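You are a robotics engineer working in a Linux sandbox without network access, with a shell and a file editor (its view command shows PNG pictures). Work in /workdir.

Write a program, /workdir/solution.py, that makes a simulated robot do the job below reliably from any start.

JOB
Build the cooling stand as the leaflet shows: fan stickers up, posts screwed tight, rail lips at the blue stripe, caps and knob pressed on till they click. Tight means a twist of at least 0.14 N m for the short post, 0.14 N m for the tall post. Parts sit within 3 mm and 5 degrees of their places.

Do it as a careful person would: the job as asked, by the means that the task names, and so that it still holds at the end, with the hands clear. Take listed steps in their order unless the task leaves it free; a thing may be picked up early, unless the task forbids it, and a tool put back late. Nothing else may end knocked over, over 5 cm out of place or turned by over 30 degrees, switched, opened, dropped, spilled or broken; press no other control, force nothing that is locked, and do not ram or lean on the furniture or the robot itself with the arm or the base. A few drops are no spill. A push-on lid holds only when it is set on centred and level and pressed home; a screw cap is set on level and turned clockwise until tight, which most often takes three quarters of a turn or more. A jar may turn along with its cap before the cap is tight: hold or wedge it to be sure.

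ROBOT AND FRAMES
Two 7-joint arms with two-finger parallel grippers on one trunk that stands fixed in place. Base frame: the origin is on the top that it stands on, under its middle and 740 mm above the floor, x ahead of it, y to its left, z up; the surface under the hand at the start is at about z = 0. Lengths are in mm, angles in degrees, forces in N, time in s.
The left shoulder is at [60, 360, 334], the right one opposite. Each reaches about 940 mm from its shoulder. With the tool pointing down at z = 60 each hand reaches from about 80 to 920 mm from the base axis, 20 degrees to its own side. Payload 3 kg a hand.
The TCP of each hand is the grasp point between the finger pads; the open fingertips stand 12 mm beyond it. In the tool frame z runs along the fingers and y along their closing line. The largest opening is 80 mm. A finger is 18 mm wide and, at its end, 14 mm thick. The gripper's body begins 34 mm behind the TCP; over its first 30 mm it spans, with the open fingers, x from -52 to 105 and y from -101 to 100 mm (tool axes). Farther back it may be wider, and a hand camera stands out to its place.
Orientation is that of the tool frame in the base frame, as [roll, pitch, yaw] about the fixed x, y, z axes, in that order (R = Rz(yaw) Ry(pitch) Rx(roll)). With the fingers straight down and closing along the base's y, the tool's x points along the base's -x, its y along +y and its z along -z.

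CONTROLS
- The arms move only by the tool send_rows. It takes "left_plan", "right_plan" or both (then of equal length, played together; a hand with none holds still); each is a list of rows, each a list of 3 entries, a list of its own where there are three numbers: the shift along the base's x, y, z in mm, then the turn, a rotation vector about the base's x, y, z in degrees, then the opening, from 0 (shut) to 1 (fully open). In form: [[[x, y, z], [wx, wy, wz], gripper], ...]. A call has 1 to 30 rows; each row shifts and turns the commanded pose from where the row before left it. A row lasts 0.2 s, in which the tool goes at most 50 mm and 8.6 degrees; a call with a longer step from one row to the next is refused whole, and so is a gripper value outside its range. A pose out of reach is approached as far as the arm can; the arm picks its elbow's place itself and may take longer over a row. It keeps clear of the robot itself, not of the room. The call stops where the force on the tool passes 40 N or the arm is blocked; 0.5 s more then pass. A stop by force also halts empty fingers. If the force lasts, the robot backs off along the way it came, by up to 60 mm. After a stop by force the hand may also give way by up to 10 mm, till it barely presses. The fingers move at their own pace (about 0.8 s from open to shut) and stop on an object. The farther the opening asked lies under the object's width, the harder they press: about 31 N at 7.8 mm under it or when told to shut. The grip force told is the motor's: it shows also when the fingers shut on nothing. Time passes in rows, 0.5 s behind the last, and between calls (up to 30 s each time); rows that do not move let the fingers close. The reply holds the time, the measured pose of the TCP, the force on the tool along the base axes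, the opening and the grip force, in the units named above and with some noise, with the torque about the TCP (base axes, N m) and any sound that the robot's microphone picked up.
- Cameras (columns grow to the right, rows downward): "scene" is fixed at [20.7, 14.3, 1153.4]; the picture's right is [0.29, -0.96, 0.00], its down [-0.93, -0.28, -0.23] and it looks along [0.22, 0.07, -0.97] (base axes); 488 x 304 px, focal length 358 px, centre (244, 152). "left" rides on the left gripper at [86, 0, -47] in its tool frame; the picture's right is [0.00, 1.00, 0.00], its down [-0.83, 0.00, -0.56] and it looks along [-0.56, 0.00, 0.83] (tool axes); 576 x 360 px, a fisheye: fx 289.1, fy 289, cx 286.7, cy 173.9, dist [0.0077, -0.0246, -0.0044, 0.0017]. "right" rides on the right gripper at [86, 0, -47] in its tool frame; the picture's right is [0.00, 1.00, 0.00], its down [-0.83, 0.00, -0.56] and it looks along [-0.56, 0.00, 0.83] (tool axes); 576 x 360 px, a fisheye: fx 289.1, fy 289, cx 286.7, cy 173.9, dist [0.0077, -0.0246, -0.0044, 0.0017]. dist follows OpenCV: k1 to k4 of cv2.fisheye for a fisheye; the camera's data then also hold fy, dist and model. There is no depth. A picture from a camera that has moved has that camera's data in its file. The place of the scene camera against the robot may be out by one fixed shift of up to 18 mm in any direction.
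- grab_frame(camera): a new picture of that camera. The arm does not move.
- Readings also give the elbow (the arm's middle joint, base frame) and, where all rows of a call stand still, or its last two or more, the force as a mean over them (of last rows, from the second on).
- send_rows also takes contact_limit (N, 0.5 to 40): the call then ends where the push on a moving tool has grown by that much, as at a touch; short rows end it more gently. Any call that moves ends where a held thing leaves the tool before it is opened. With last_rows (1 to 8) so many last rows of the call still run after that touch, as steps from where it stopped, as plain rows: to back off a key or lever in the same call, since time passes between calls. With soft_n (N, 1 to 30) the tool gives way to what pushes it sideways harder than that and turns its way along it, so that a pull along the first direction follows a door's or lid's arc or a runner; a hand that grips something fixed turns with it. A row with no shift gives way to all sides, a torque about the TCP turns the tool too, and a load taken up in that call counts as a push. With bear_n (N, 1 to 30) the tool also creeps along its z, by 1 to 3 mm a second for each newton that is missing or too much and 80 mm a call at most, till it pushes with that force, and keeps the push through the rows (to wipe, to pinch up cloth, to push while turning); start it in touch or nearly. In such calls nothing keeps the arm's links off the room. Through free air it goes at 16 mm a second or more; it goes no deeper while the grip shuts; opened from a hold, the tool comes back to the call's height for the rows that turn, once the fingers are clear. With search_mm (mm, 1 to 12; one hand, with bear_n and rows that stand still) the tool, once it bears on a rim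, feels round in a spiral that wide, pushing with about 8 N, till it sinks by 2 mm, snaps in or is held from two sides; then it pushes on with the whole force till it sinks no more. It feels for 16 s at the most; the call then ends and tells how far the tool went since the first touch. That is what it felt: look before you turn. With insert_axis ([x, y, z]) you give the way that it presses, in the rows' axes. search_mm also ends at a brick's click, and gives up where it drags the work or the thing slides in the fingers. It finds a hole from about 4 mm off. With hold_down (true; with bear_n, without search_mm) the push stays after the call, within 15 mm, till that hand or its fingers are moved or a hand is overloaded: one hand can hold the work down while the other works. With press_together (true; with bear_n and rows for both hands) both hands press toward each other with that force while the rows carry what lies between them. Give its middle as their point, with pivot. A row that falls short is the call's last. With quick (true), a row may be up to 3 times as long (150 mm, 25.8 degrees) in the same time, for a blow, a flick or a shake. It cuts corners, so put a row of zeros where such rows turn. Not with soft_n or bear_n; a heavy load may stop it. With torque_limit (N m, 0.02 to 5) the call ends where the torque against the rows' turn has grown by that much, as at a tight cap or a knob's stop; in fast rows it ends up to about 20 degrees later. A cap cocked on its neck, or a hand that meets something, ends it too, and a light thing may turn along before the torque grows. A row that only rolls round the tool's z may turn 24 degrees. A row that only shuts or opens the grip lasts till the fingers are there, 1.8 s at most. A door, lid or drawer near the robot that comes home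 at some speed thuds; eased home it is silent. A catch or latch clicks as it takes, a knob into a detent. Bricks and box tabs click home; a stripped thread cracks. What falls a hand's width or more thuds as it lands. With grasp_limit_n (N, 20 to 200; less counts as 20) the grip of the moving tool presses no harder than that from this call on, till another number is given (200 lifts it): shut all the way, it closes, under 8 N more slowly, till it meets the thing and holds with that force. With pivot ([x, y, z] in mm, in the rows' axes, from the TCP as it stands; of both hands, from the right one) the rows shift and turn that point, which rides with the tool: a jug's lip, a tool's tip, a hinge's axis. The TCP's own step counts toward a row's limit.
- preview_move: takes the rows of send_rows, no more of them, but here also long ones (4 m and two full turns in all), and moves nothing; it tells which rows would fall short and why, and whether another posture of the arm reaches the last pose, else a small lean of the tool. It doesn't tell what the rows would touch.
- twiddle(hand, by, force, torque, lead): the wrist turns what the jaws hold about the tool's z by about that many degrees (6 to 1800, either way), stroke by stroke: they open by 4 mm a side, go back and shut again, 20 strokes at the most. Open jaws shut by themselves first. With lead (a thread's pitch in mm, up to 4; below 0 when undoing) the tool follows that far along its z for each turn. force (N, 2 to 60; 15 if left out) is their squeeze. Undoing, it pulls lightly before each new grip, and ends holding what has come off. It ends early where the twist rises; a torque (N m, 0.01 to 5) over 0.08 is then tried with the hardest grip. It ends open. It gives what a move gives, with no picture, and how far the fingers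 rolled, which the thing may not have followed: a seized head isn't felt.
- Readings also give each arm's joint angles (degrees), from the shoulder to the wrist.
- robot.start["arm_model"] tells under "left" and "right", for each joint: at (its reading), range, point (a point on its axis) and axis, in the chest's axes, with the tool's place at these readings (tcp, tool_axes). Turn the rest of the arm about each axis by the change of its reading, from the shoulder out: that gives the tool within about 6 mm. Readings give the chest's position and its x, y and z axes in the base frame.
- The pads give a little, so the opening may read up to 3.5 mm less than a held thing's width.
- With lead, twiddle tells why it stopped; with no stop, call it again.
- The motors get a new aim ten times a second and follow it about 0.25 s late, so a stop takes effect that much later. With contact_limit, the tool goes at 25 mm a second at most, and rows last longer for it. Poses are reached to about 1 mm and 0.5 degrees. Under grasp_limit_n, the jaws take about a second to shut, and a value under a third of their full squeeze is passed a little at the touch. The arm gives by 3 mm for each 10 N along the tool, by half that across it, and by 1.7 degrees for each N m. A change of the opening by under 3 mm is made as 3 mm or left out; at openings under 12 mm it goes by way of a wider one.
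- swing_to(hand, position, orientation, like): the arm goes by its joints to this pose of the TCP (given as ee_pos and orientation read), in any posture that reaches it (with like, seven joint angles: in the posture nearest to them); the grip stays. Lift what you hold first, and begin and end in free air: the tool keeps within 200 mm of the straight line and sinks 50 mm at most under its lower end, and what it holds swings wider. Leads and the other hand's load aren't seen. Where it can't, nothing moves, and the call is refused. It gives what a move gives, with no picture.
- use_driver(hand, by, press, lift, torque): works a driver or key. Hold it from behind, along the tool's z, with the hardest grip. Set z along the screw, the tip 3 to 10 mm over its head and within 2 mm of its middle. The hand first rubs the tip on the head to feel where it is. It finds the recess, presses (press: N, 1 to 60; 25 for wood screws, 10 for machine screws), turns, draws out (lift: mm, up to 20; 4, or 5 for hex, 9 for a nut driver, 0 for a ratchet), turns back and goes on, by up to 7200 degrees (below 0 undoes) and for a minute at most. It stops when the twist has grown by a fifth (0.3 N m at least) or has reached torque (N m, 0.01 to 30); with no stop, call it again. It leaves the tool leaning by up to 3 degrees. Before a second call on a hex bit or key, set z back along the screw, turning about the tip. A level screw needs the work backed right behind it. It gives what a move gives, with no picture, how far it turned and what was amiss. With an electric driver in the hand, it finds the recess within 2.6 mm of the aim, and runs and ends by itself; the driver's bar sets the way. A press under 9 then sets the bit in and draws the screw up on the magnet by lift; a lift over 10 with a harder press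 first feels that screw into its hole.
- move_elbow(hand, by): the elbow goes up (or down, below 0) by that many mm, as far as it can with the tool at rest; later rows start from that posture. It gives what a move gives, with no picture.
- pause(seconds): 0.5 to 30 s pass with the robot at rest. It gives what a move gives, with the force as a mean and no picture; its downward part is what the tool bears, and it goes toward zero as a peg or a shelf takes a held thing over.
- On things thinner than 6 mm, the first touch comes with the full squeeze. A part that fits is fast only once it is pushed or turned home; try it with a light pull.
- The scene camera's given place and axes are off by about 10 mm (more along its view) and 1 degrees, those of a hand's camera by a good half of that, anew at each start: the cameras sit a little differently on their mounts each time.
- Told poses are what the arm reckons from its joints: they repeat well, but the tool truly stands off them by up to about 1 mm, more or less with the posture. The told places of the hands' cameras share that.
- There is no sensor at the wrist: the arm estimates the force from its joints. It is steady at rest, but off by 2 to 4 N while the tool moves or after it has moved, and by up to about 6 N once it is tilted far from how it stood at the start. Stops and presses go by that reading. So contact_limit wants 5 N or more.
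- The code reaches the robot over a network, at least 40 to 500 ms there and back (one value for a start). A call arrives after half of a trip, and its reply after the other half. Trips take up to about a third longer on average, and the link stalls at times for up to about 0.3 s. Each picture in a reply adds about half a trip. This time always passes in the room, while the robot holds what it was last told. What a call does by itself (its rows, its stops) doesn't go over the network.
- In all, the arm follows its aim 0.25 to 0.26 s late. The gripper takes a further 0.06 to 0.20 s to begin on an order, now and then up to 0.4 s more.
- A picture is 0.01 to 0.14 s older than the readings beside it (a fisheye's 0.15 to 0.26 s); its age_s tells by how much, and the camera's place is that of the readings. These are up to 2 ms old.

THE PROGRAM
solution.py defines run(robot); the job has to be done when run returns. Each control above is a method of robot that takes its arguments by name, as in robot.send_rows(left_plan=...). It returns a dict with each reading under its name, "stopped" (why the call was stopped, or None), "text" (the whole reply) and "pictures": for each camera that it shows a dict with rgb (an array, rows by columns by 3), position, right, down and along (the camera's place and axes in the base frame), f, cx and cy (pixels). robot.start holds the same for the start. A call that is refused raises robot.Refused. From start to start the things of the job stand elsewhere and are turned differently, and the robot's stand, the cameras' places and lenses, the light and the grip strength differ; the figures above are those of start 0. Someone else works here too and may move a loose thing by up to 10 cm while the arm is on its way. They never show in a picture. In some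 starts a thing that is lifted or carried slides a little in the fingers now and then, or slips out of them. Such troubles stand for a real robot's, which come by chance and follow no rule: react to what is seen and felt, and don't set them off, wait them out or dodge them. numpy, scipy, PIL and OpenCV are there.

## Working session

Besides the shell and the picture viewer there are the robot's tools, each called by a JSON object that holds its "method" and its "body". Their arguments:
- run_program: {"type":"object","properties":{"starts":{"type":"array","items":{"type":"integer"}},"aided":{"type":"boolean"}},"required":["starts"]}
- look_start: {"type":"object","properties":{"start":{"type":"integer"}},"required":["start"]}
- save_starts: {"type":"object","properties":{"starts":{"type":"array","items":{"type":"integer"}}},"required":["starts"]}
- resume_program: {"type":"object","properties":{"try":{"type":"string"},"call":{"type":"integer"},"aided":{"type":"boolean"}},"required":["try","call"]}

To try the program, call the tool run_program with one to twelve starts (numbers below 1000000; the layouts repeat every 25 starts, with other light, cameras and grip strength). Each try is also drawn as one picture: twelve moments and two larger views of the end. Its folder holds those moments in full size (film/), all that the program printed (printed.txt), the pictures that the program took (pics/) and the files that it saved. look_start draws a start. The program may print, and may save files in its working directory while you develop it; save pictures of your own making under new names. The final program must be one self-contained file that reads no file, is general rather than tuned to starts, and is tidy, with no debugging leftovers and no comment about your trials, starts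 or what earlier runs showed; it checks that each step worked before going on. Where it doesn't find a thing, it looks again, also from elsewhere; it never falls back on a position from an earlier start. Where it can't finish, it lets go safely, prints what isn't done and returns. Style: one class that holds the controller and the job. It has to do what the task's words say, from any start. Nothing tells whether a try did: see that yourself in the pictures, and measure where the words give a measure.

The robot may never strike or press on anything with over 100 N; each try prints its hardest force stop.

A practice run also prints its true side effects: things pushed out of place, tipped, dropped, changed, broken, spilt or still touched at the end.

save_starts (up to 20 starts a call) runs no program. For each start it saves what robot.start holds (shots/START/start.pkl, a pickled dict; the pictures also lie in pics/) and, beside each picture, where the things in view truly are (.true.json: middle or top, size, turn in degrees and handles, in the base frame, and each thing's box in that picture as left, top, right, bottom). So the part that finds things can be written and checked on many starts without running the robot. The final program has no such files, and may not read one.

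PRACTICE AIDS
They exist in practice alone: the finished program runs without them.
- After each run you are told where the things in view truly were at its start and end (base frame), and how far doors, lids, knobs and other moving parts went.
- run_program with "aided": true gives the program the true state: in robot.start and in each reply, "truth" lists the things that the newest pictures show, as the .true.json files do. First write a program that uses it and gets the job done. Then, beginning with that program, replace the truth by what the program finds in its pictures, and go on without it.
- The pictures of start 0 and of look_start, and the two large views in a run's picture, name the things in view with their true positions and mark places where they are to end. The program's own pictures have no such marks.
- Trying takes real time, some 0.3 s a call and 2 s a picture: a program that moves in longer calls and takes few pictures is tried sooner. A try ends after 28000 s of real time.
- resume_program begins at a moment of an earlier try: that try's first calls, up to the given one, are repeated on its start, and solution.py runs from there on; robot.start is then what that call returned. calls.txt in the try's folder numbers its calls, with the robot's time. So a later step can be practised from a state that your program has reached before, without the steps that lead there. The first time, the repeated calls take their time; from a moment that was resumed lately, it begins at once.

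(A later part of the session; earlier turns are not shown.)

```bash
cd /workdir && cat src/d_motion.py src/f_planning.py
```

```text
class Trouble(Exception):
    """A step could not be carried out."""


class StandBuilder:
    """Drives both arms, keeps track of where things are, and builds the stand."""

    def __init__(self, robot):
        self.robot = robot
        self.now = dict(robot.start)
        self.limits = np.array(robot.start['arm_model']['right']['range'])
        self.jaws = dict.fromkeys(HANDS, 1.0)
        self.held = dict.fromkeys(HANDS)
        self.free_air = dict.fromkeys(HANDS, 0.0)       # the height from which each hand last came straight down
        self.lens, self.mount, self.tint = {}, {}, {}   # each camera's told place in its hand, its error, its table tint
        self.plate = self.leaflet = None
        self.edges = -540, 540
        self.seats = seats()
        self.parts, self.clutter = [], []
        self.lost = []                                  # where parts were last seen that have to be looked for
        self.surveys, self.surveyed = 0, False
        self.clicked = False
        self.stances = {}
        self.shunned, self.taken_spots = [], []

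    # ------------------------------------------------------------------------------------------ readings and rows

    def pose(self, hand):
        roll, pitch, yaw = self.now[hand + '_orientation']
        return frame(self.now[hand + '_ee_pos'], yaw, pitch, roll)

    def joints(self, hand):
        return np.array(self.now[hand + '_joint angles'])

    def opening(self, hand):
        return self.now[hand + '_gripper_width']

    def note(self, reply):
        """Takes in the robot's reply to a move. Tells whether the move ran to its end."""
        self.now = reply
        self.clicked |= 'snap' in reply['text'].partition('heard')[2].partition('\n')[0]
        for hand, part in self.held.items():
            if part and (self.opening(hand) < part.width - 6 or 'left the tool' in reply['text']):
                self.held[hand], part.pose = None, self.pose(hand) @ part.grasp
                self.lose(part, f'slipped out of the {hand} hand')
        return not reply['stopped'] and 'out of reach' not in reply['text']

    def lose(self, part, why):
        """Gives up the present step, since the part has to be looked for."""
        self.forget(part)
        raise Trouble(f'the {part.kind} {why}')

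    def forget(self, part):
        self.parts = [other for other in self.parts if other is not part]
        self.lost.append(Record(kind=part.kind, spot=middle(part.model, part.pose)))
        for seat in self.seats:
            if seat.part is part:
                seat.part, seat.done = None, False

    def plan(self, hand, rows):
        return {hand + '_plan': [[shift.tolist(), spin.tolist(), self.jaws[hand]] for shift, spin in rows]}

    def send(self, hand, rows, **options):
        """Plays rows of (shift, spin). Tells whether nothing stopped them."""
        return all(self.note(self.robot.send_rows(**self.plan(hand, rows[i:i + 30]), **options))
                   for i in range(0, len(rows), 30))

    def rows_to(self, hand, goal, step):
        shift, spin = difference(self.pose(hand), goal)
        count = int(max(1, np.ceil(norm(shift) / step), np.ceil(norm(spin) / 8)))
        return [(shift / count, spin / count)] * count

    def glide(self, hand, goal, tries=1):
        """Goes straight to a pose through free air, and corrects while the measured pose is off."""
        for _ in range(tries):
            if not self.send(hand, self.rows_to(hand, goal, 20) + STILL):
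                raise Trouble(f'the {hand} hand was held up')
            if norm((goal - self.pose(hand))[:2, 3]) < 0.45:
                return

    def lower(self, hand, goal, step):
        """Feels its way down to a pose. Gives the height by which the hand stays above it."""
        for _ in range(3):
            before = self.pose(hand)[2, 3]
            if self.send(hand, self.rows_to(hand, goal, step) + STILL, contact_limit=10):
                break
            if before - self.pose(hand)[2, 3] < 1.5:
                break
        return self.pose(hand)[2, 3] - goal[2, 3]

    def rise(self, hand):
        """Draws the hand back up into free air."""
        pose, way = self.pose(hand), raised if self.held[hand] else backed
        height, self.free_air[hand] = self.free_air[hand] - pose[2, 3], 0
        if height > 5:
            self.send(hand, self.rows_to(hand, way(pose, height), 15) + STILL)

    def allows(self, hand, rows):
        """Whether the robot can play the rows in full."""
        return 'fall short' not in self.robot.preview_move(**self.plan(hand, rows))['text']

    def grip(self, hand, width):
        self.jaws[hand] = float(np.clip(width / 80, 0, 1))
        self.send(hand, STILL)

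    # ------------------------------------------------------------------------------------------ keeping clear

    def room(self):
        """The walls and the leaflet. Until the leaflet is found, the whole back of the table counts as taken."""
        walls = [box(3000, 200, 0, 2000, 0, self.edges[0] - 135), box(200, 3000, 0, 2000, 890)]
        if self.leaflet is not None:
            return walls + placed(LEAFLET_BULK, self.leaflet)
        return walls + [solid for y in (-400, 0, 400) for solid in placed(LEAFLET_BULK, frame((470, y, 0), -90))]

    def things(self, without=()):
        """The plate and the parts that are not in a hand."""
        solids = [solid for part in self.parts if not any(part is other for other in (*without, *self.held.values()))
                  for solid in placed(part.model.solids, part.pose)]
        if self.plate is not None:
            solids += placed(MODELS['plate'].solids + PLATE_PARTS, self.plate)
        return solids + self.clutter

    def arm_gap(self, hand, links, other_joints):
        """How far the arm's links stay from the room, from the robot and from the things on the table."""
        points = arm_points(links)
        far = ARM_LINKS >= 3
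        heights = points[..., 2] - ARM_RADII
        gaps = [(distance(self.room() + CAMERA_STAND + ARM_BASE[OTHER[hand]], points) - ARM_RADII).min(-1),
                (distance(ARM_BASE[hand], points[:, far]) - ARM_RADII[far]).min(-1), heights.min(-1) - 30,
                (distance([BASE_COLUMNS[hand == 'left']], points) - ARM_RADII).min(-1) - 22,
                sphere_gap(points, ARM_RADII, *arm_spheres(OTHER[hand], other_joints)) - 10]
        if heights.min() < 140:
            gaps.append((distance(self.things(), points[:, far]) - ARM_RADII[far]).min(-1))
        return np.minimum.reduce(gaps)

    def self_gap(self, links, shape):
        """How far the wrist, the hand and its load stay from the shoulder and the upper arm."""
        points = arm_points(links)
        outer = np.concatenate([points[:, -5:], on_link(links[-1], shape)], axis=1)
        inner = ARM_LINKS <= 1
        gaps = norm(outer[:, :, None] - points[:, None, inner], axis=-1) - ARM_RADII[inner]
        return (gaps.min(2) - np.r_[ARM_RADII[-5:], shape[:, 3]]).min(1)

    def hand_gap(self, hand, points, radii, other_joints, without=()):
        """How far spheres on the hand stay from everything but the table."""
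        fixed = self.room() + CAMERA_STAND + ARM_BASE['left'] + ARM_BASE['right']
        return np.minimum.reduce([(distance(self.things(without), points) - radii).min(-1),
                                  (distance(fixed, points) - radii).min(-1) - 4,
                                  (distance(BASE_COLUMNS, points) - np.where(radii > 4, radii + 28, 0)).min(-1),
                                  sphere_gap(points, radii, *arm_spheres(OTHER[hand], other_joints)) - 10])

    def strain(self, hand, joints):
        """What speaks against each posture: joints near their ends, an elbow swung out, a singular arm, little room."""
        links = arm_frames(hand, joints)
        gap = np.minimum(self.arm_gap(hand, links, parked(OTHER[hand], links[-1][0][0])),
                         self.self_gap(links, HAND_BODY[-7:]))
        spare = np.minimum(joints - self.limits[:, 0], self.limits[:, 1] - joints)
        jacobian = np.stack([np.c_[np.cross(axes[..., 2], links[-1][0] - origin) / 300, axes[..., 2]]
                             for origin, axes in links[:7]], axis=1)
        weakest = np.linalg.svd(jacobian, compute_uv=False)[:, -1]
        cost = ((np.maximum(25 - spare, 0) / 12) ** 2).sum(1) + (0.15 / weakest) ** 2 + (joints[:, 2] / 70) ** 2 \
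            + (joints[:, 4] / 130) ** 2 + (np.maximum(45 - gap, 0) / 25) ** 2
        return np.where(gap > 5, cost, np.inf)

    def reach(self, hand, poses):
        """The cost of a straight run through the poses, and the postures in which it best begins and ends."""
        first = track = cost = None
        for pose in poses:
            joints = postures(hand, pose, self.limits)
            if not len(joints):
                return np.inf, None
            strain = self.strain(hand, joints)
            if first is None:
                first, track, cost = joints, joints, strain
                continue
            jumps = cdist(track, joints)
            nearest = jumps.argmin(1)
            track, cost = joints[nearest], np.maximum(cost, strain[nearest]) + (jumps.min(1) / 50) ** 4
        best = (cost + norm(first - self.joints(hand), axis=1) / (50 if self.held[hand] else 500)).argmin()
        return (cost[best], np.array([first[best], track[best]])) if cost[best] < 25 else (np.inf, None)

    def way_gaps(self, hand, joints, other=None):
        """The least gap of arm, hand and load in each of the postures."""
        shape = np.vstack([HAND_BODY, finger_points(self.opening(hand))[::3]])
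        part = self.held[hand]
        if part is not None:
            edge = part.model.edges[:, 0]
            load = carry(part.grasp, edge[np.linspace(0, len(edge) - 1, 60).astype(int)])
            shape = np.vstack([shape, np.c_[load, np.full(len(load), 2)]])
        links = arm_frames(hand, joints)
        points, other = on_link(links[-1], shape), self.joints(OTHER[hand]) if other is None else other
        return np.minimum.reduce([self.arm_gap(hand, links, other) + 10, self.self_gap(links, shape) + 10,
                                  self.hand_gap(hand, points, shape[:, 3], other),
                                  (points[..., 2] - shape[:, 3]).min(1) - 10])

    def way_is_clear(self, hand, start, end):
        """Whether a swing of all joints from one posture to another keeps clear; near its ends it may be as tight."""
        joints = np.linspace(start, end, int(np.abs(end - start).max() / 4) + 3)
        gaps, share = self.way_gaps(hand, joints), np.linspace(0, 1, len(joints))
        wanted = np.minimum(22, np.minimum(gaps[0] + 60 * share, gaps[-1] + 60 * (1 - share)) - 6)
        return bool((gaps >= np.maximum(wanted, min(gaps[0], gaps[-1], 2) - 1)).all())

    def stops(self, hand, start, goal):
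        """Postures that a way may pass through: over its ends and its line, drawn back, and scattered between."""
        ends, wishes = [tool_pose(hand, start), tool_pose(hand, goal)], []
        for pose, joints in zip(ends, (start, goal)):
            outward = (pose[:3, 3] - SHOULDER * (MIRROR if hand == 'left' else 1)) * [1, 1, 0]
            shifts = [out * outward / norm(outward) + [0, 0, up]
                      for out, up in ((0, 35), (0, 70), (0, 180), (60, 40), (130, 130), (-110, 110))]
            wishes += [(nudged(pose, shift), joints) for shift in shifts]
        shift, spin = difference(*ends)
        for share, out, up in itertools.product((0.25, 0.5, 0.75), (0, 90), (15, 50)):
            wishes.append((nudged(ends[0], share * shift + [out, 0, up], share * spin), start + share * (goal - start)))
        options = [(postures(hand, pose, self.limits), joints) for pose, joints in wishes]
        stops = [found[norm(found - joints, axis=1).argmin()] for found, joints in options if len(found)]
        drawn = [np.r_[np.clip(mix[0] + mix[2], -20, 50), HOME[1:6], mix[6]] for mix in np.linspace(start, goal, 3)]
        drawn += [np.r_[end[0], np.clip(end[1], -60, -10), end[2], 125, end[4], 80, end[6]] for end in (start, goal)]
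        stops += drawn + [(stop + end) / 2 for stop in drawn for end in (start, goal)]
        yield stops
        chance = np.random.default_rng(0)
        scattered = np.array(stops)[chance.integers(len(stops), size=80)] + chance.normal(0, 20, (80, 7))
        yield stops + list(np.clip(scattered, self.limits[:, 0] + 6, self.limits[:, 1] - 6))

    def route(self, hand, goal):
        """Postures that lead to the goal by clear swings, or None. A part is carried low where there is a choice."""
        start = self.joints(hand)
        if not self.held[hand] and self.way_is_clear(hand, start, goal):
            return [goal]
        wanted = np.clip(self.way_gaps(hand, np.array([start, goal])).min(), 12, 25)
        for stops in self.stops(hand, start, goal):
            stops = np.vstack([start, goal, np.array(stops)[self.way_gaps(hand, np.array(stops)) >= wanted]])
            queue, done = [(0.0, 0.0, [0])], set()
            while queue:
                _, length, way = heapq.heappop(queue)
                if way[-1] in done or (len(way) > 1 and not self.way_is_clear(hand, *stops[way[-2:]])):
                    continue
                if way[-1] == 1:
                    return stops[way[1:]]
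                done.add(way[-1])
                peaks = arm_frames(hand, np.linspace(stops[way[-1]], stops, 5))[-1][0][..., 2].max(0)
                lengths = length + 15 + norm(stops - stops[way[-1]], axis=1) * (np.maximum(peaks / 130, 1) ** 2
                                                                                if self.held[hand] else 1)
                for i in set(range(len(stops))) - done:
                    heapq.heappush(queue, (lengths[i] + 1.3 * norm(stops[i] - goal) + 15 * (i != 1), lengths[i], way + [i]))
        return None

    def swing(self, hand, goal, splits=3):
        """Swings to a posture, in halves where the tool would stray far from the straight line."""
        start = self.joints(hand)
        tcp = arm_frames(hand, np.linspace(start, goal, 13))[-1][0]
        stray = norm(tcp - np.linspace(tcp[0], tcp[-1], 13), axis=1).max()
        if not splits or (stray < 130 and tcp[:, 2].min() > min(tcp[0, 2], tcp[-1, 2]) - 30):
            pose = tool_pose(hand, goal)
            angles = Rotation.from_matrix(pose[:3, :3]).as_euler('xyz', degrees=True)
            try:
                reply = self.robot.swing_to(hand=hand, position=pose[:3, 3].tolist(), orientation=angles.tolist(),
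                                            like=goal.tolist())
            except self.robot.Refused as refusal:
                if not splits:
                    raise Trouble(f'the {hand} arm would not swing: {refusal}')
            else:
                if not self.note(reply):
                    raise Trouble(f'the {hand} arm was stopped on its way')
                return
        self.swing(hand, (start + goal) / 2, splits - 1)
        self.swing(hand, goal, splits - 1)

    def follow(self, hand, goal):
        way = self.route(hand, goal)
        if way is None:
            raise Trouble(f'the {hand} arm finds no clear way')
        for stop in way:
            self.swing(hand, stop)

    def make_way(self, hand, track, later=()):
        """Parks the other arm so that it leaves room for some postures, and if it can for later ones as well."""
        def room(rest, postures):
            return min(sphere_gap(*arm_spheres(hand, joints), *arm_spheres(other, rest)) for joints in postures)

        other, both = OTHER[hand], [*track, *later]
        rests = [parked(other, tool_pose(hand, joints)[:3, 3]) for joints in both]
        enough = min(room(rests[0], track) - 2, 50)
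        rests = [self.joints(other)] * bool(self.pose(other)[2, 3] > 450) + rests
        rest = max((rest for rest in rests if room(rest, track) > enough), key=lambda rest: min(room(rest, both), 50))
        if np.abs(self.joints(other) - rest).max() > 4:
            if self.route(other, rest) is None:
                self.follow(hand, np.r_[WAITING, self.joints(hand)[6]])
            self.follow(other, rest)

    def travel(self, hand, track, later=()):
        """Takes the other arm out of the way, then swings to the first of some postures."""
        self.make_way(hand, track, later)
        self.follow(hand, track[0])

    def visit(self, hand, poses):
        """Travels to the easiest of the poses. Tells whether one could be reached."""
        options = [self.reach(hand, [pose]) for pose in poses]
        for _, track in sorted((option for option in options if option[1] is not None), key=lambda o: o[0]):
            if self.way_gaps(hand, track, parked(OTHER[hand], tool_pose(hand, track[0])[:3, 3]))[0] > 15:
                try:
                    self.travel(hand, track)
                    return True
                except Trouble:
                    continue
        return False

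    # ------------------------------------------------------------------------------------------ choosing moves

    def stance(self, hand, part, pose, grip, lift=HOVER):
        """The cost of coming straight down to a grip on the part at a pose, and the postures above it and at it."""
        tool, width = pose @ grip, round(span(part.model, grip))
        key = (hand, id(part), width, lift, (np.round(tool, 1) + 0).tobytes())
        if key not in self.stances:
            shape = np.vstack([HAND_BODY, finger_points(min(width + 2 * FINGER_ROOM, 80))])
            points = np.array([carry(backed(tool, height), shape[:, :3]) for height in (0, 15, 35, lift)])
            gap = self.hand_gap(hand, points, shape[:, 3], parked(OTHER[hand], tool[:3, 3]), [part]).min()
            shunned = any(hand == other and max(map(norm, difference(bad, tool))) < 17 for other, bad in self.shunned)
            self.stances[key] = np.inf, None
            if gap > 0.3 and (points[0, :, 2] > np.minimum(shape[:, 3], 14)).all() and not shunned:
                cost, track = self.reach(hand, [backed(tool, lift), tool])
                self.stances[key] = cost + (max(8 - gap, 0) / 3) ** 2, track
        return self.stances[key]

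    def takes(self, part, pose, tilts):
        """The ways to take hold of the part at a pose, easiest first; tilts are pairs for taking and setting down."""
        options = []
        for (before, after), hand in itertools.product(tilts, HANDS):
            for grip in grips(part.model, pose, before, after):
                cost, track = self.stance(hand, part, pose, grip)
                if cost < np.inf:
                    options.append(Record(part=part, hand=hand, grip=grip, tilts=(before, after), cost=cost, start=track[0]))
        return sorted(options, key=lambda option: option.cost)

    def move_of(self, take, cost, track, end=None, rest=None):
        """A take that leads to an end pose on the plate or to a pose on the table."""
        cost += take.cost + (norm(track[0] - take.start) / 40 if cost < np.inf else 0)
        return Record(**{**vars(take), 'cost': cost, 'track': track, 'end': end, 'rest': rest})

    def seat_stance(self, part, seat, hand, grip, end):
        """The stance for seating the part at an end pose. A post needs room for a stroke as well."""
        cost, track = self.stance(hand, part, end, grip, seat.lift)
        if seat.screwed and cost < np.inf:
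            room = [self.stance(hand, part, end @ frame(yaw=-angle), grip, seat.lift)[0] for angle in STROKE]
            cost += np.sum(np.cumsum(np.array(room) > 12) > 0) if room[1] < np.inf else np.inf
        return cost, track

    def seat_grip(self, part, seat):
        """The easiest grip on the part in its seat, with the least tilts of the hand that will do."""
        end = self.plate @ seat.pose
        for tilts in TILTS:
            options = [Record(cost=self.seat_stance(part, seat, hand, grip, end)[0], hand=hand, grip=grip, tilts=tilts)
                       for tilt in tilts for grip in grips(part.model, end, tilt, tilt) for hand in HANDS]
            options = [option for option in options if option.cost < 20]
            if options:
                return min(options, key=lambda option: option.cost)
        self.shunned = []
        raise Trouble(f'no hand reaches the place of the {seat.kind}')

    def to_seat(self, takes, seat):
        """The easiest move that brings the part to the seat with one of the takes, or None."""
        best = Record(cost=np.inf)
        for take in takes:
            for angle in take.part.model.turns if take.cost < best.cost else ():
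                end = seat.pose @ frame(yaw=angle)
                move = self.move_of(take, *self.seat_stance(take.part, seat, take.hand, take.grip, self.plate @ end), end)
                best = min(best, move, key=lambda option: option.cost)
        return best if best.cost < np.inf else None

    def free_spots(self, part, toward):
        """Spots on the table for setting a part down: roomy, easy to reach and on the way toward a place."""
        here = middle(part.model, part.pose)[:2]
        grid = np.array([here] + list(itertools.product(range(170, 620, 30), range(-510, 511, 30))))
        points = np.c_[grid, np.full(len(grid), 10)]
        room = distance(self.things([part]) + self.room() + CAMERA_STAND, points)
        cost = (norm(grid - here, axis=1) + norm(grid - toward[:2], axis=1) + 3 * np.maximum(110 - room, 0)
                + 4 * np.maximum(230 - distance(BASE_COLUMNS, points), 0))
        spots = []
        for i in np.argsort(cost):
            if room[i] > 35 and all(norm(grid[i] - spot) > 70 for spot in spots + self.taken_spots):
                spots.append(grid[i])
        return spots[:14]

    def to_table(self, part, takes, toward, helps=None):
        """The easiest move with one of the takes that sets the part down in a pose that helps, or None."""
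        takes = list({(take.hand, take.tilts): take for take in takes[::-1]}.values())
        around = self.things([part]) + self.room()
        for spot in self.free_spots(part, toward) if takes else ():
            moves = []
            for take, yaw in itertools.product(takes, range(0, 360, 30)):
                rest = resting(part.model, tool_frame((*spot, 0), yaw, take.tilts[1]) @ inv(take.grip))
                if distance(around, carry(rest, part.model.edges[::5, 0])).min() > 20:
                    stance = self.stance(take.hand, part, release_pose(rest, take.grip), take.grip)
                    moves.append(self.move_of(take, *stance, rest=rest))
            for move in sorted(moves, key=lambda move: move.cost)[:12]:
                if move.cost < 40 and (helps is None or helps(settled(part.model, move.rest))):
                    return move
        return None

    def moves(self, seat):
        """Moves that bring a part nearer to the seat, best first: straight there, turned over, or to a better spot."""
        def stands(part, pose):
            return upright(settled(part.model, pose))

        def direct(part, pose):
            return stands(part, pose) and self.to_seat(self.takes(part, pose, [(tilt, tilt) for tilt in tilts]), seat)

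        there, level = (self.plate @ seat.pose)[:3, 3], [[(tilt, tilt) for tilt in group] for group in TILTS]
        loose = [part for part in self.parts if not part.seated]
        parts = sorted((part for part in loose if part.kind == seat.kind),
                       key=lambda part: (not stands(part, part.pose), norm(part.pose[:3, 3] - there)))
        tilts = self.seat_grip(parts[0], seat).tilts
        for part in parts:
            yield direct(part, part.pose)
        for part in parts:
            def ready(pose):
                return direct(part, pose) if upright(pose) else self.to_table(part, self.takes(part, pose, FLIPS), there)

            flips = [] if stands(part, part.pose) else [(FLIPS, ready), (FLIPS, None)]
            for pairs, helps in flips + [(pairs, ready) for pairs in level]:
                yield self.to_table(part, self.takes(part, part.pose, pairs), there, helps)
        for part, pairs in itertools.product(parts, level):
            yield self.to_table(part, self.takes(part, part.pose, pairs), there,
                                lambda pose: norm((pose - part.pose)[:3, 3]) > 100)
        for part in parts:
            for other in sorted(loose, key=lambda other: distance(placed(other.model.solids, other.pose),
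                                                                  middle(part.model, part.pose)[None])[0])[1:5]:
                for pairs in level if self.frees(part, other, raised(other.pose, 2000)) else ():
                    yield self.to_table(other, self.takes(other, other.pose, pairs), other.pose[:3, 3],
                                        lambda pose: self.frees(part, other, pose))

    def frees(self, part, other, pose):
        """Whether the part could be taken if another one lay at a pose."""
        was, other.pose, self.stances = other.pose, pose, {}
        free = any(self.takes(part, part.pose, [(tilt, tilt) for tilt in tilts]) for tilts in TILTS)
        other.pose, self.stances = was, {}
        return free

    def next_move(self, seat):
        self.stances = {}
        move = next(filter(None, self.moves(seat)), None)
        if move is None:
            self.shunned, self.taken_spots = [], []
            self.lose(next(part for part in self.parts if part.kind == seat.kind and not part.seated), 'cannot be taken')
        return move

    def onward(self, hand, seat):
        """Another move for the part in a hand, when the last one has failed, or None."""
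        self.stances, part = {}, self.held[hand]
        part.failures += 1
        take = Record(**{**vars(part.move), 'cost': 0, 'start': self.joints(hand)})
        move = seat and take.rest is None and part.failures < 3 and self.to_seat([take], seat)
        for after in take.tilts[::-1] if part.failures < 8 else ():
            take.tilts = take.tilts[0], after
            move = move or self.to_table(part, [take], self.pose(hand)[:3, 3])
        return move or None
```

```bash
cd /workdir && cat src/g_handling.py src/h_job.py; cat dev/mk.sh dev/dbg.py
```

```text
    # ------------------------------------------------------------------------------------------ handling parts

    def come_over(self, hand, tool, lift=HOVER, later=()):
        """Travels to the posture from which the hand comes straight down to a pose."""
        track = self.reach(hand, [backed(tool, lift), tool])[1]
        try:
            if track is None:
                raise Trouble(f'the {hand} hand does not reach its place')
            self.travel(hand, track, later)
            if not self.allows(hand, self.rows_to(hand, tool, 10)):
                raise Trouble(f'the {hand} hand cannot come down')
        except Trouble:
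            self.shunned.append((hand, tool))
            raise
        self.free_air[hand] = self.pose(hand)[2, 3]

    def reach_round(self, hand, tool):
        """Comes down to a pose with the fingers round a part. Tells whether nothing was in the way."""
        self.glide(hand, backed(tool, self.pose(hand)[2, 3] - tool[2, 3]))
        return self.lower(hand, backed(tool, 3), 4) < 2 and self.lower(hand, tool, 1.5) < 2

    def shut_on(self, hand, part, grip):
        self.grip(hand, 0)
        if abs(self.opening(hand) + 1 - span(part.model, grip)) > 3:
            self.lose(part, 'is not between the fingers')

    def pick_up(self, move):
        hand, part, grip = move.hand, move.part, move.grip
        self.grip(hand, span(part.model, grip) + 2 * FINGER_ROOM)
        self.come_over(hand, part.pose @ grip, later=move.track)
        fit = fit_pose([self.look(hand)], part.model, part.pose, planar(part.model, part.pose, 3),
                       blockers=self.things([part]))
        if fit.score < 0.25:
            self.lose(part, 'is no longer where it was')
        part.pose = fit.pose
        if not self.reach_round(hand, part.pose @ grip):
            self.shunned.append((hand, part.pose @ grip))
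            self.lose(part, 'could not be reached round')
        self.shut_on(hand, part, grip)
        part.grasp, part.width = inv(self.pose(hand)) @ part.pose, self.opening(hand)
        part.grasp[1, 3] = inv(grip)[1, 3]
        self.held[hand], part.move, part.failures = part, move, 0
        self.rise(hand)

    def find_in_hand(self, hand, view):
        """Measures how the held part sits in the fingers, for it may have slid. Tells whether it was seen there."""
        part, fits = self.held[hand], []
        for slide in (0, 5, 10):
            pose = raised(view.tool @ part.grasp, -slide)
            pivot = nudged(view.tool, middle(part.model, pose) - view.tool[:3, 3])
            fits.append(fit_pose([view], part.model, pose, (2.5, 0.5, 2.5, 0.4, 3, 0.4), pivot))
            if fits[0].share > 0.75:
                break
        fit = max(fits, key=lambda fit: fit.share)
        if fit.share > 0.5:
            part.grasp = inv(view.tool) @ fit.pose
        return fit.share > 0.5

    def find_seat(self, seat, view, load=()):
        """Finds the plate afresh in a close picture, and gives its pose as it appears round the seat."""
        pivot = frame(carry(self.plate, (*seat.pose[:2, 3], PLATE_TOP)))
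        others = [solid for part in self.parts if part.seated for solid in placed(part.model.solids, part.pose)]
        fit = fit_pose([view], MODELS['plate'], self.plate, (2, 2, 0.7, 0.05, 0.05, 0.6), pivot, others + list(load))
        if fit.share < 0.45:
            self.surveyed = False
            raise Trouble('the plate is no longer where it was')
        self.place_plate(frame((*fit.pose[:2, 3], 0), heading(fit.pose[:, 0])))
        return fit.pose

    def let_go(self, hand):
        """Opens the fingers a little and draws the hand up."""
        self.held[hand] = None
        if not self.jaws[hand]:
            self.grip(hand, self.opening(hand) + 1 + 2 * FINGER_ROOM)
        self.rise(hand)

    def set_down(self, move):
        """Sets the held part down on the table. How it came to rest has to be seen afterwards."""
        hand, part = move.hand, move.part
        self.come_over(hand, release_pose(move.rest, move.grip) @ move.grip)
        seen = self.find_in_hand(hand, self.look(hand))
        tool = release_pose(move.rest, inv(part.grasp)) @ inv(part.grasp)
        self.glide(hand, raised(tool, self.pose(hand)[2, 3] - tool[2, 3]))
        above = self.lower(hand, raised(tool, 6), 4 if seen else 2) + 6
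        if (above if above > 8 else self.lower(hand, raised(tool, -0.7), 1.2)) > (5 if seen else 25):
            self.taken_spots.append(move.rest[:2, 3])
            raise Trouble(f'something is in the way of setting the {part.kind} down')
        part.pose = settled(part.model, move.rest)
        self.forget(part)
        self.let_go(hand)

    def thread_on(self, move, seat):
        """Lowers the held part onto its pins, stud or pegs."""
        hand, part = move.hand, move.part
        self.come_over(hand, self.plate @ move.end @ move.grip, seat.lift)
        view = self.look(hand)
        if not self.find_in_hand(hand, view):
            raise Trouble(f'the {part.kind} is out of place in the fingers')
        home = self.find_seat(seat, view, placed(part.model.solids, view.tool @ part.grasp)) @ move.end @ inv(part.grasp)
        self.glide(hand, raised(home, seat.lift))
        if self.lower(hand, raised(home, seat.depth + 2.5), 4) > 3:
            raise Trouble(f'the {part.kind} met something over its place')
        self.glide(hand, raised(home, seat.depth + 2), 3)
        self.clicked = False
        if self.lower(hand, raised(home, -1), 1.3) - 1 > seat.proud:
            self.send(hand, STILL * 10, bear_n=28 if seat.pressed else 10, search_mm=4, insert_axis=DOWN)
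            below = raised(self.pose(hand), home[2, 3] - 1 - self.pose(hand)[2, 3])
            if not self.clicked and self.lower(hand, below, 1.3) - 1 > seat.proud:
                raise Trouble(f'the {part.kind} would not go onto its place')
        self.occupy(seat, part, move.end)

    def occupy(self, seat, part, end):
        part.pose, part.seated, seat.part, seat.end = self.plate @ end, True, part, end
        seat.done = not seat.pressed and not seat.screwed

    def check_seat(self, hand, seat, proud):
        """Looks whether the part sits in its seat, no higher than given."""
        view, part = self.look(hand), seat.part
        pose = self.find_seat(seat, view) @ inv(self.plate) @ part.pose
        fit = fit_pose([view], part.model, pose, (1, 1, 2, 0.5, 0.5, 0.5), blockers=self.things([part]))
        if fit.share < 0.35 or norm(fit.x[:2]) > 3 or fit.x[2] > proud:
            self.lose(part, 'is not in its place')

    def seat_part(self, move, seat):
        """Puts the held part in its seat; presses a cap or the knob home, and starts a post on its thread."""
        hand, part = move.hand, move.part
        self.thread_on(move, seat)
        if seat.pressed:
            seat.done = self.press(hand)
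        if seat.screwed:
            axis = frame((self.pose(hand) @ part.grasp)[:3, 3])
            self.stroke(hand, axis, self.turning_room(hand, part, axis, -1, 60))
        self.let_go(hand)
        self.check_seat(hand, seat, seat.proud + 1)

    def press(self, hand):
        """Presses straight down till a click is heard."""
        for force in (24, 30):
            if not self.clicked:
                self.send(hand, STILL * 8, bear_n=force, insert_axis=DOWN)
        return self.clicked

    def press_home(self, seat):
        """Presses a cap or the knob with the shut fingertips."""
        part, take = seat.part, self.seat_grip(seat.part, seat)
        grip = raised(take.grip, part.model.size[2] + 12 - take.grip[2, 3])
        self.grip(take.hand, 0)
        self.come_over(take.hand, self.plate @ seat.pose @ grip)
        tool = self.find_seat(seat, self.look(take.hand)) @ seat.pose @ grip
        self.clicked = False
        self.lower(take.hand, raised(tool, 14), 4)
        self.lower(take.hand, raised(tool, -2), 1.3)
        seat.done = self.press(take.hand)
        self.rise(take.hand)
        self.check_seat(take.hand, seat, seat.proud)

    def turning_room(self, hand, part, axis, side, most):
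        """How far the hand can turn round a post's axis, in one direction."""
        tool, joints, angle = self.pose(hand), self.joints(hand), 0
        shape = np.vstack([HAND_BODY, finger_points(part.model.size[0] + 2 * FINGER_ROOM)])
        while angle < most:
            pose = altered(tool, (0, 0, 0, 0, 0, side * (angle + 15)), axis)
            options = postures(hand, pose, self.limits)
            if not len(options):
                break
            nearest = options[norm(options - joints, axis=1).argmin()]
            gap = self.hand_gap(hand, carry(pose, shape[:, :3])[None], shape[:, 3], self.joints(OTHER[hand]), [part])
            if norm(nearest - joints) > 45 or gap[0] < 1 or self.strain(hand, nearest[None])[0] > 14:
                break
            joints, angle = nearest, angle + 15
        while angle and not self.allows(hand, self.rows_round(hand, axis, side * angle)):
            angle -= 15
        return angle

    def rows_round(self, hand, axis, angle, goal=None):
        """Rows that turn the hand round an axis, and that end at a goal if one is given."""
        poses = [altered(self.pose(hand), (0, 0, 0, 0, 0, part), axis)
                 for part in np.linspace(0, angle, int(np.ceil(abs(angle) / 7.5)) + 1)]
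        poses += [] if goal is None else [goal]
        return [difference(*pair) for pair in zip(poses, poses[1:])] + STILL

    def stroke(self, hand, axis, angle):
        """Turns the post in the fingers clockwise, opens them, and gives the twist that it bore at the end."""
        if not self.send(hand, self.rows_round(hand, axis, -angle), torque_limit=0.25):
            self.send(hand, self.rows_round(hand, axis, -4))
        loaded, self.held[hand] = self.now[hand + '_torque'][2], None
        self.grip(hand, self.opening(hand) + 1 + 2 * FINGER_ROOM)
        return loaded - self.now[hand + '_torque'][2]

    def screw_tight(self, seat):
        """Turns a post that stands on its stud, stroke by stroke, till several in a row have met the twist asked."""
        part, take = seat.part, self.seat_grip(seat.part, seat)
        hand, grip = take.hand, raised(take.grip, 2)
        self.grip(hand, part.model.size[0] + 2 * FINGER_ROOM)
        self.come_over(hand, self.plate @ seat.pose @ grip, seat.lift)
        axis = self.find_seat(seat, self.look(hand)) @ seat.pose
        if not self.reach_round(hand, axis @ grip):
            self.lose(part, 'could not be reached round')
        ahead = self.turning_room(hand, part, axis, -1, 120)
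        behind = self.turning_room(hand, part, axis, 1, 120 - ahead)
        if ahead + behind < 15:
            self.shunned.append((hand, axis @ grip))
            raise Trouble(f'there is no room to turn the {part.kind}')
        start, twists, turned = altered(axis, (0, 0, 0, 0, 0, behind)) @ grip, [0.0] * 8, 0
        while not seat.done and turned < 2400 and len(twists) < 150:
            back = difference(self.pose(hand), start)[1][2]
            self.send(hand, self.rows_round(hand, axis, back, start))
            self.shut_on(hand, part, grip)
            twists.append(self.stroke(hand, axis, ahead + behind))
            turned += back
            seat.done = (min(twists[-3:]) > TIGHT and np.mean(twists[-3:]) > TIGHT + 0.04) or np.mean(twists[-8:]) > TIGHT
        self.let_go(hand)
        self.check_seat(hand, seat, 2)

    # ------------------------------------------------------------------------------------------ the job

    def holder(self):
        return next((hand for hand in HANDS if self.held[hand]), None)

    def deliver(self, move, seat):
        if move.rest is None:
            self.seat_part(move, seat)
        else:
            self.set_down(move)

    def put_down(self, hand):
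        """Lowers the held part onto whatever is below it, and lets go."""
        part, pose = self.held[hand], self.pose(hand)
        self.free_air[hand] = pose[2, 3]
        self.lower(hand, raised(pose, headroom(tilt_of(pose)) - pose[2, 3]), 3)
        part.pose = self.pose(hand) @ part.grasp
        self.forget(part)
        self.let_go(hand)

    def advance(self, seat):
        """Does the one thing that is needed next for a seat."""
        hand = self.holder()
        if hand:
            move = self.onward(hand, seat if self.surveyed else None)
            return self.deliver(move, seat) if move else self.put_down(hand)
        if self.lost and self.surveyed:
            return self.seek(self.lost.pop(0))
        if not self.surveyed or not (seat.part or any(part.kind == seat.kind and not part.seated for part in self.parts)):
            return self.survey()
        if seat.part:
            return self.screw_tight(seat) if seat.screwed else self.press_home(seat)
        move = self.next_move(seat)
        self.pick_up(move)
        self.deliver(move, seat)

    def back_off(self):
        """After a trouble, lifts what is held and not yet seated, and lets go of anything else."""
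        for hand in HANDS:
            if self.held[hand] and not self.held[hand].seated:
                self.rise(hand)
            else:
                self.let_go(hand)

    def attempt(self, action, *arguments):
        """Tells whether an action went without trouble."""
        try:
            action(*arguments)
        except (Trouble, self.robot.Refused) as trouble:
            print(trouble)
            return False
        return True

    def build(self):
        """Works through the seats in the leaflet's order, and at the end takes the hands clear."""
        for seat in self.seats:
            self.shunned = []
            for _ in range(STEPS):
                if not seat.done and not self.attempt(self.advance, seat):
                    self.attempt(self.back_off) or self.attempt(self.back_off)
            if not seat.done:
                break
        if self.holder():
            self.attempt(self.put_down, self.holder())
        for hand in HANDS:
            self.attempt(self.follow, hand, parked(hand, np.array([600, 0])))
        left = [seat.kind for seat in self.seats if not seat.done]
        print('Not done: ' + ', '.join(left) if left else 'The stand is built.')


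def run(robot):
    StandBuilder(robot).build()
#!/bin/bash
cd /workdir; cat src/*.py "$@" > solution.py; cat src/*.py > dev/sol.py; python3 -m py_compile solution.py


import pickle, time, traceback, sys
np.set_printoptions(suppress=True,precision=1,linewidth=190)
LOG=open('debug.log','w')
def log(*a): print(*a,file=LOG,flush=True)
class Logger:
    def __init__(s,robot): s.robot=robot; s.start=robot.start; s.Refused=robot.Refused; s.n=0; s.last=None
    def __getattr__(s,name):
        def call(**k):
            s.n+=1; d={a:(b if not a.endswith('plan') else (len(b),np.sum([x[0] for x in b],0).round(1).tolist(),np.sum([x[1] for x in b],0).round(1).tolist(),round(b[-1][2],2))) for a,b in k.items()}
            d={a:np.round(b).astype(int).tolist() if isinstance(b,list) else b for a,b in d.items()}
            head=f"  #{s.n} {name} {' '.join(f'{a[:6]}={b}' for a,b in d.items())}"
            try: r=getattr(s.robot,name)(**k)
            except s.Refused as e: log(head,'REFUSED',e); raise
            h=k.get('hand') or ('left' if 'left_plan' in k else 'right')
            if name=='grab_frame': s.last=r
            if h+'_ee_pos' in r:
                extra=[l for l in r['text'].split('\n') if not l.startswith(('left_','right_','chest','t:','left joints','right joints','head'))]
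                log(head,f"-> t{r['t']} {r[h+'_ee_pos']} {r[h+'_orientation']} F{r[h+'_contact_force']} T{r[h+'_torque'][2]} w{r[h+'_gripper_width']} g{r[h+'_grip_force']} q{np.round(r[h+'_joint angles']).astype(int).tolist()} {' | '.join(extra)}")
            else: log(head, r['text'][:300] if 'fall short' in r.get('text','') else '')
            return r
        return call
_fit=fit_pose
KIND={id(m):k for k,m in MODELS.items()}
FITS=[]; VIEWS=[]; SEEKS=[]
def fit_pose(views,model,pose,spread,pivot=None,blockers=()):
    f=_fit(views,model,pose,spread,pivot,blockers); who=sys._getframe(1).f_code.co_name
    if who in ('pick_up','find_in_hand','find_seat','check_seat'):
        log(f' fit {who} {KIND[id(model)]} v{views[0].n} x{f.x} d{f.doubt[:3]} share {f.share:.2f} n{f.count} fill {f.filled:.2f}')
        FITS.append((who,[v.n for v in views],KIND[id(model)],pose,spread,pivot,list(blockers),f.pose))
    return f
def brief(p): return (p.kind,middle(p.model,p.pose).round().astype(int).tolist(),p.pose[2,:3].round(2).tolist() if p.pose[2,2]<.999 else 'up')+(('SEATED',) if p.seated else ())
class Dbg(StandBuilder):
    def look(s,hand):
        v=super().look(hand); v.n=len(VIEWS); v.hand=hand; v.truth=s.robot.last.get('truth'); log(f' view {v.n}')
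        d={k:x for k,x in vars(v).items() if k not in ('colours','gradients')}; d['rgb']=cv2.imencode('.png',d['rgb'].astype(np.uint8))[1]; VIEWS.append(d)
        return v
    def state(s): return dict(plate=s.plate,leaflet=s.leaflet,edges=s.edges,clutter=list(s.clutter),parts=[(p.kind,p.pose,p.seated) for p in s.parts],seats=[next((i for i,p in enumerate(s.parts) if p is t.part),None) for t in s.seats])
    def survey(s):
        old=list(s.parts); rec=dict(s.state(),kind=None,first=len(VIEWS),call=s.robot.n); super().survey(); SEEKS.append(dict(rec,last=len(VIEWS),found=s.state()))
        log(f'SURVEY #{s.robot.n} plate',s.plate[:2,3],round(heading(s.plate[:,0]),1),[brief(p) for p in s.parts if not any(p is o for o in old)] if old else f'{len(s.parts)} parts, leaflet {s.leaflet is not None}')
    def seek(s,lost):
        old=list(s.parts); rec=dict(s.state(),kind=lost.kind,spot=lost.spot,first=len(VIEWS),call=s.robot.n); t0=time.process_time(); super().seek(lost); SEEKS.append(dict(rec,last=len(VIEWS),found=s.state()))
        log(f'SEEK {len(SEEKS)-1} #{s.robot.n} v{rec["first"]}-{len(VIEWS)-1} {time.process_time()-t0:.0f}s',lost.kind,lost.spot.round(),[brief(p) for p in s.parts if not any(p is o for o in old)])
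    def show(s,tag,m,seat):
        if m: log(f'{tag} #{s.robot.n} {m.part.kind} at',middle(m.part.model,m.part.pose).round(),m.hand[0],f'cost {m.cost:.0f} tilts {m.tilts}','seat' if m.rest is None else 'table',seat.pose[:3,3] if m.rest is None else m.rest[:3,3].round())
        return m
    def next_move(s,seat): return s.show('MOVE',super().next_move(seat),seat)
    def onward(s,h,seat): return s.show('ONWARD',super().onward(h,seat),seat)
    def stroke(s,h,axis,angle):
        t=super().stroke(h,axis,angle); log(f' stroke {angle} twist {t:.2f}'); return t
    def attempt(s,action,*a):
        try: action(*a); return True
        except (Trouble,s.robot.Refused) as e: log(f'TROUBLE #{s.robot.n} v{len(VIEWS)-1}',e)
        except Exception as e: log(f'TROUBLE BUG #{s.robot.n}',traceback.format_exc())
        return False
    def finish(s,t0):
        log('END',s.now['t'],f'{time.time()-t0:.0f}s real {time.process_time():.0f}s cpu',s.robot.n,'calls','left:',[t.kind for t in s.seats if not t.done])
        pickle.dump(dict(views=VIEWS,fits=FITS,seeks=SEEKS,tint=s.tint,mount=s.mount,start={k:v for k,v in s.robot.start.items() if k!='pictures'}),open('dump.pkl','wb'))
BUILDER=Dbg
def run(robot):
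    s=BUILDER(Logger(robot)); t0=time.time()
    try: s.build()
    finally: s.finish(t0)
```

```bash
cd /workdir && cat dev/exp_drop.py dev/dump.py dev/sk.py dev/t33.py dev/lg.py dev/ed.py
```

```text
class Dropper(Dbg):
    def build(s):
        rng=np.random.default_rng(int(abs(s.now['left_ee_pos'][0]*10+s.now['right_ee_pos'][1]*1000)))
        s.survey(); mode=rng.integers(3); log('MODE',mode)
        if mode==0: order=[(0,0),(1,1),(2,1),(3,0),(3,1),(3,1),(17,1),(18,1),(12,1)]
        elif mode==1: order=[(0,0),(1,0),(2,0),(3,1),(4,1),(5,1),(13,1),(15,1),(18,1),(12,1)]
        else: order=[(i,0) for i in range(6)]+[(6,0)]+[(i,1) for i in (7,8,9,10,12,14,16,17)]
        for i,drop in order:
            seat=s.seats[i]
            for k in range(4):
                if drop:
                    if s.attempt(s.drop,seat,rng): break
                    s.attempt(s.back_off)
                    if s.holder(): s.attempt(s.put_down,s.holder())
                    if s.lost: s.seek(s.lost.pop()); break
                elif not seat.done and not s.attempt(s.advance,seat): s.attempt(s.back_off)
    def drop(s,seat,rng):
        s.stances={}
        takes=[t for p in s.parts if p.kind==seat.kind and not p.seated for t in s.takes(p,p.pose,[(0,0)])]
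        if not takes: return
        t=min(takes,key=lambda t:t.cost); h,part=t.hand,t.part; t.track=(); t.rest=None; s.pick_up(t)
        for k in range(60):
            how=rng.choice(['plate','edge','seat','table'],p=[.25,.2,.2,.35]); tilt=0; z=rng.uniform(95,125)+(30 if 'post' in part.kind else 0); speed=rng.uniform(0,25)
            if how=='plate': xy=carry(s.plate,(rng.uniform(-150,150),rng.uniform(-95,95),0))[:2]
            if how=='edge': xy=carry(s.plate,(rng.uniform(-150,150),rng.choice([-1,1])*rng.uniform(88,112),0))[:2]
            if how=='seat': xy=(s.plate@seat.pose)[:2,3]+rng.normal(0,8,2); speed=rng.uniform(0,5)
            if how=='table': xy=np.array([rng.uniform(200,430),rng.uniform(-450,450)]); tilt=rng.choice([-60,-45,60,75,90,100]); z=rng.uniform(110,140)
            if how=='table' and distance(s.things(),np.array([[*xy,5]]))[0]<50: continue
            yaw=rng.uniform(0,360); P=tool_frame((*xy,z),yaw,tilt)
            if 'rail' in part.kind and how=='table': P=nudged(tool_frame((*xy,z+20),yaw,0),(0,0,0),turn('z',yaw)[:,0]*rng.choice([-1,1])*rng.uniform(35,60))
            if s.visit(h,[P]): break
        a=rng.uniform(0,6.28); v=[speed*np.cos(a),speed*np.sin(a),0]; w=s.opening(h)
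        s.held[h]=None; part.pose=s.pose(h)@part.grasp
        s.note(s.robot.send_rows(**{h+'_plan':[[(-2*np.array(v)).tolist(),[0,0,0],0]]+[[[0,0,0],[0,0,0],0]] if speed<24 else [[[0,0,0],[0,0,0],0]]}))
        s.jaws[h]=min((w+12)/80,1); s.note(s.robot.send_rows(**{h+'_plan':[[v,[0,0,0],0]]+[[v,[0,0,0],s.jaws[h]]]*3}))
        s.robot.pause(seconds=2); s.forget(part); lost=s.lost.pop()
        rec=dict(s.state(),kind=lost.kind,spot=lost.spot,first=len(VIEWS),call=s.robot.n,how=(str(how),float(tilt),float(speed))); views=s.look_round(lost.spot); SEEKS.append(dict(rec,last=len(VIEWS)))
        name={'fan':'small fan','guard':'fan guard','cap':'pin cap','knob':'speed knob'}.get(part.kind,part.kind)
        known=[middle(p.model,p.pose) for p in s.parts if p.kind==part.kind]+[c for k,c in s.dropped if k==part.kind]
        T=[t for v in views for t in v.truth or [] if t['name']==name and all(norm(np.array(t['centre'])-c)>9 for c in known)]
        T=min(T,key=lambda t:norm(t['centre']-lost.spot)) if T else None; SEEKS[-1]['truth']=T
        log('DROP',len(SEEKS)-1,part.kind,how,f'tilt {tilt} v{speed*5:.0f}',lost.spot.round(),len(views),'views ->',T and (T['centre'],T['tilt'],T['foot_top_z']))
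        if T:
            s.dropped.append((part.kind,np.array(T['centre'])))
            s.clutter=s.clutter+(placed([box(T['size'][0],T['size'][1],*T['foot_top_z'])],frame((*T['centre'][:2],0),T['yaw'])) if 'rail' in part.kind else [rod(max(T['size'])*1.2,*T['foot_top_z'],*T['centre'][:2])])
    dropped=[]
    def missing(s,kind): return super().missing(kind)-sum(k==kind for k,c in s.dropped)
BUILDER=Dropper
import sys,time; sys.path.insert(0,'/workdir/dev')
import numpy as np, pickle, cv2
from sol import *
from viz import grid
np.set_printoptions(suppress=True,precision=1,linewidth=190)
def load(run): return pickle.load(open(f'/workdir/runs/{run}/dump.pkl','rb'))
def view(D,i,full=True):
    v=Record(**D['views'][i]); v.rgb=cv2.imdecode(v.rgb,1).astype(np.float32)
    if full: v.colours,v.gradients=colour_maps(v.rgb,D['tint'][v.hand]),gradients(v.rgb)
    return v
def overlay(v,items=(),scale=1,crop=None,gamma=.7,text=None):
    im=(255*(np.clip(v.rgb[:,:,::-1],0,255)/255)**gamma).astype(np.uint8)
    im=cv2.resize(im,None,fx=scale,fy=scale,interpolation=cv2.INTER_CUBIC)
    for m,P,bl in items:
        e=seen_edges(v,v.camera,m,P,bl)
        for p in project(v,carry(inv(v.camera)@P,e[:,0])): cv2.circle(im,tuple(np.round(((p+.5)*scale-.5)*4).astype(int)),2,(0,255,255),-1,shift=2)
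    if crop: im=im[int(crop[1]*scale):int(crop[3]*scale),int(crop[0]*scale):int(crop[2]*scale)]
    im=im[::-1,::-1].copy(); cv2.putText(im,text or f'v{v.n}',(4,im.shape[0]-6),0,.5,(0,255,255),1); return im
def around(v,point,size,scale,items=(),text=None):
    c=project(v,carry(inv(v.camera),np.array(point,float))); x=int(np.clip(c[0]-size/2,0,576-size)); y=int(np.clip(c[1]-size/2,0,360-size))
    return overlay(v,items,scale,(x,y,x+size,y+size),text=text)
if __name__=='__main__':
    # dump.py cols mode run:i,j run:k   mode: full | hand, + for overlays
    ims=[]; mode=sys.argv[2]
    for a in sys.argv[3:]:
        run,ids=a.split(':'); D=load(run)
        for i in map(int,ids.split(',')):
            v=view(D,i,False); it=[(MODELS[f[2]],f[7],f[6]) for f in D['fits'] if f[1]==[i]] if '+' in mode else []
            ims.append(overlay(v,it,1.5,(150,130,430,360)) if 'hand' in mode else overlay(v,it,.75 if 'small' in mode else 1))
    cv2.imwrite('/workdir/m.png',grid(ims,int(sys.argv[1])))
from dump import *
# sk.py cols views-per-seek run:i,j ...
ims=[]; cols,per=int(sys.argv[1]),[int(x) for x in sys.argv[2].split(',')]
for a in sys.argv[3:]:
    run,ids=a.split(':'); D=load(run)
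    for i in map(int,ids.split(',')):
        S=D['seeks'][i]
        for k in per:
            v=view(D,min(S['first']+k,S['last']-1),False); ims.append(overlay(v,(),.72,(40,0,536,330),text=f'{run[4:]}:{i} {S["kind"]}'))
cv2.imwrite('/workdir/m.png',grid(ims,cols))
from dump import *
ims=[]
def shade(v):
    L=tints(v.rgb,.9)[...,2]; s=cv2.resize(blurred(L,2),None,fx=.25,fy=.25,interpolation=cv2.INTER_AREA); s=cv2.medianBlur(s,5)
    c=cv2.morphologyEx(s,cv2.MORPH_CLOSE,cv2.getStructuringElement(cv2.MORPH_ELLIPSE,(25,25)))
    return cv2.resize(c,L.shape[::-1])-L
for run,i,k in (('1',1,1),('13',2,2),('13',6,1),('14',4,0),('14',4,1),('22',6,1),('22',6,3),('16',1,1),('16',1,2),('8',5,2),('17',8,0),('4',1,1),('4',5,1),('23',3,2),('9',1,1)):
    D=load('019_start'+run); S=D['seeks'][i]; v=view(D,S['first']+k,True); g=shade(v)
    f=lambda im: cv2.resize(im,None,fx=.52,fy=.52,interpolation=cv2.INTER_AREA)
    ims+=[f(overlay(v,text=f'{run}:{i}')),f(cv2.applyColorMap(np.uint8(np.clip(g/1.2,0,1)*255)[::-1,::-1].copy(),cv2.COLORMAP_JET))]
cv2.imwrite('/workdir/m.png',grid(ims,6))
import sys,re
run,a,b=sys.argv[1],int(sys.argv[2]),int(sys.argv[3]); n=0
for l in open(f'/workdir/runs/{run}/debug.log'):
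    m=re.match(r'  #(\d+) ',l)
    if m: n=int(m[1])
    if a<=n<=b:
        if 'grab_frame' in l or l.startswith(' view') or ('preview' in l and 'fall short' not in l): continue
        l=l.rstrip().replace('send_rows ','').replace(', ',',').replace('left_p=','L').replace('right_=','R').replace('[0.0,0.0,0.0]','0').replace('the force on the tool changed by as much as was asked; the commanded pose now lies on the row\'s line,as far along as the tool got','CONTACT').replace('; the commanded pose is now the measured one','').replace('-0.0','0').replace('.0,',',').replace('.0]',']')
        if len(sys.argv)<5: l=re.sub(r' q\[[^\]]*\]','',l); l=re.sub(r'(-> t\S+ \[[^\]]*\]) \[[^\]]*\]',r'\1',l); l=re.sub(r'positi=.*like=','',l)
        print(l.strip()[:330])
import glob
def F(f): return glob.glob(f'/workdir/src/{f}_*.py')[0] if len(f)==1 else f
def sub(f,a,b,n=1):
    f=F(f); s=open(f).read(); assert s.count(a)>=1,(f,a); open(f,'w').write(s.replace(a,b,n))
def cut(f,a,b,new):
    f=F(f); s=open(f).read(); i=s.index(a); j=s.index(b,i) if b else len(s); open(f,'w').write(s[:i]+new+s[j:])
```

```bash
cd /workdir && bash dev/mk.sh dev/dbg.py
```

```text
(no output)
```

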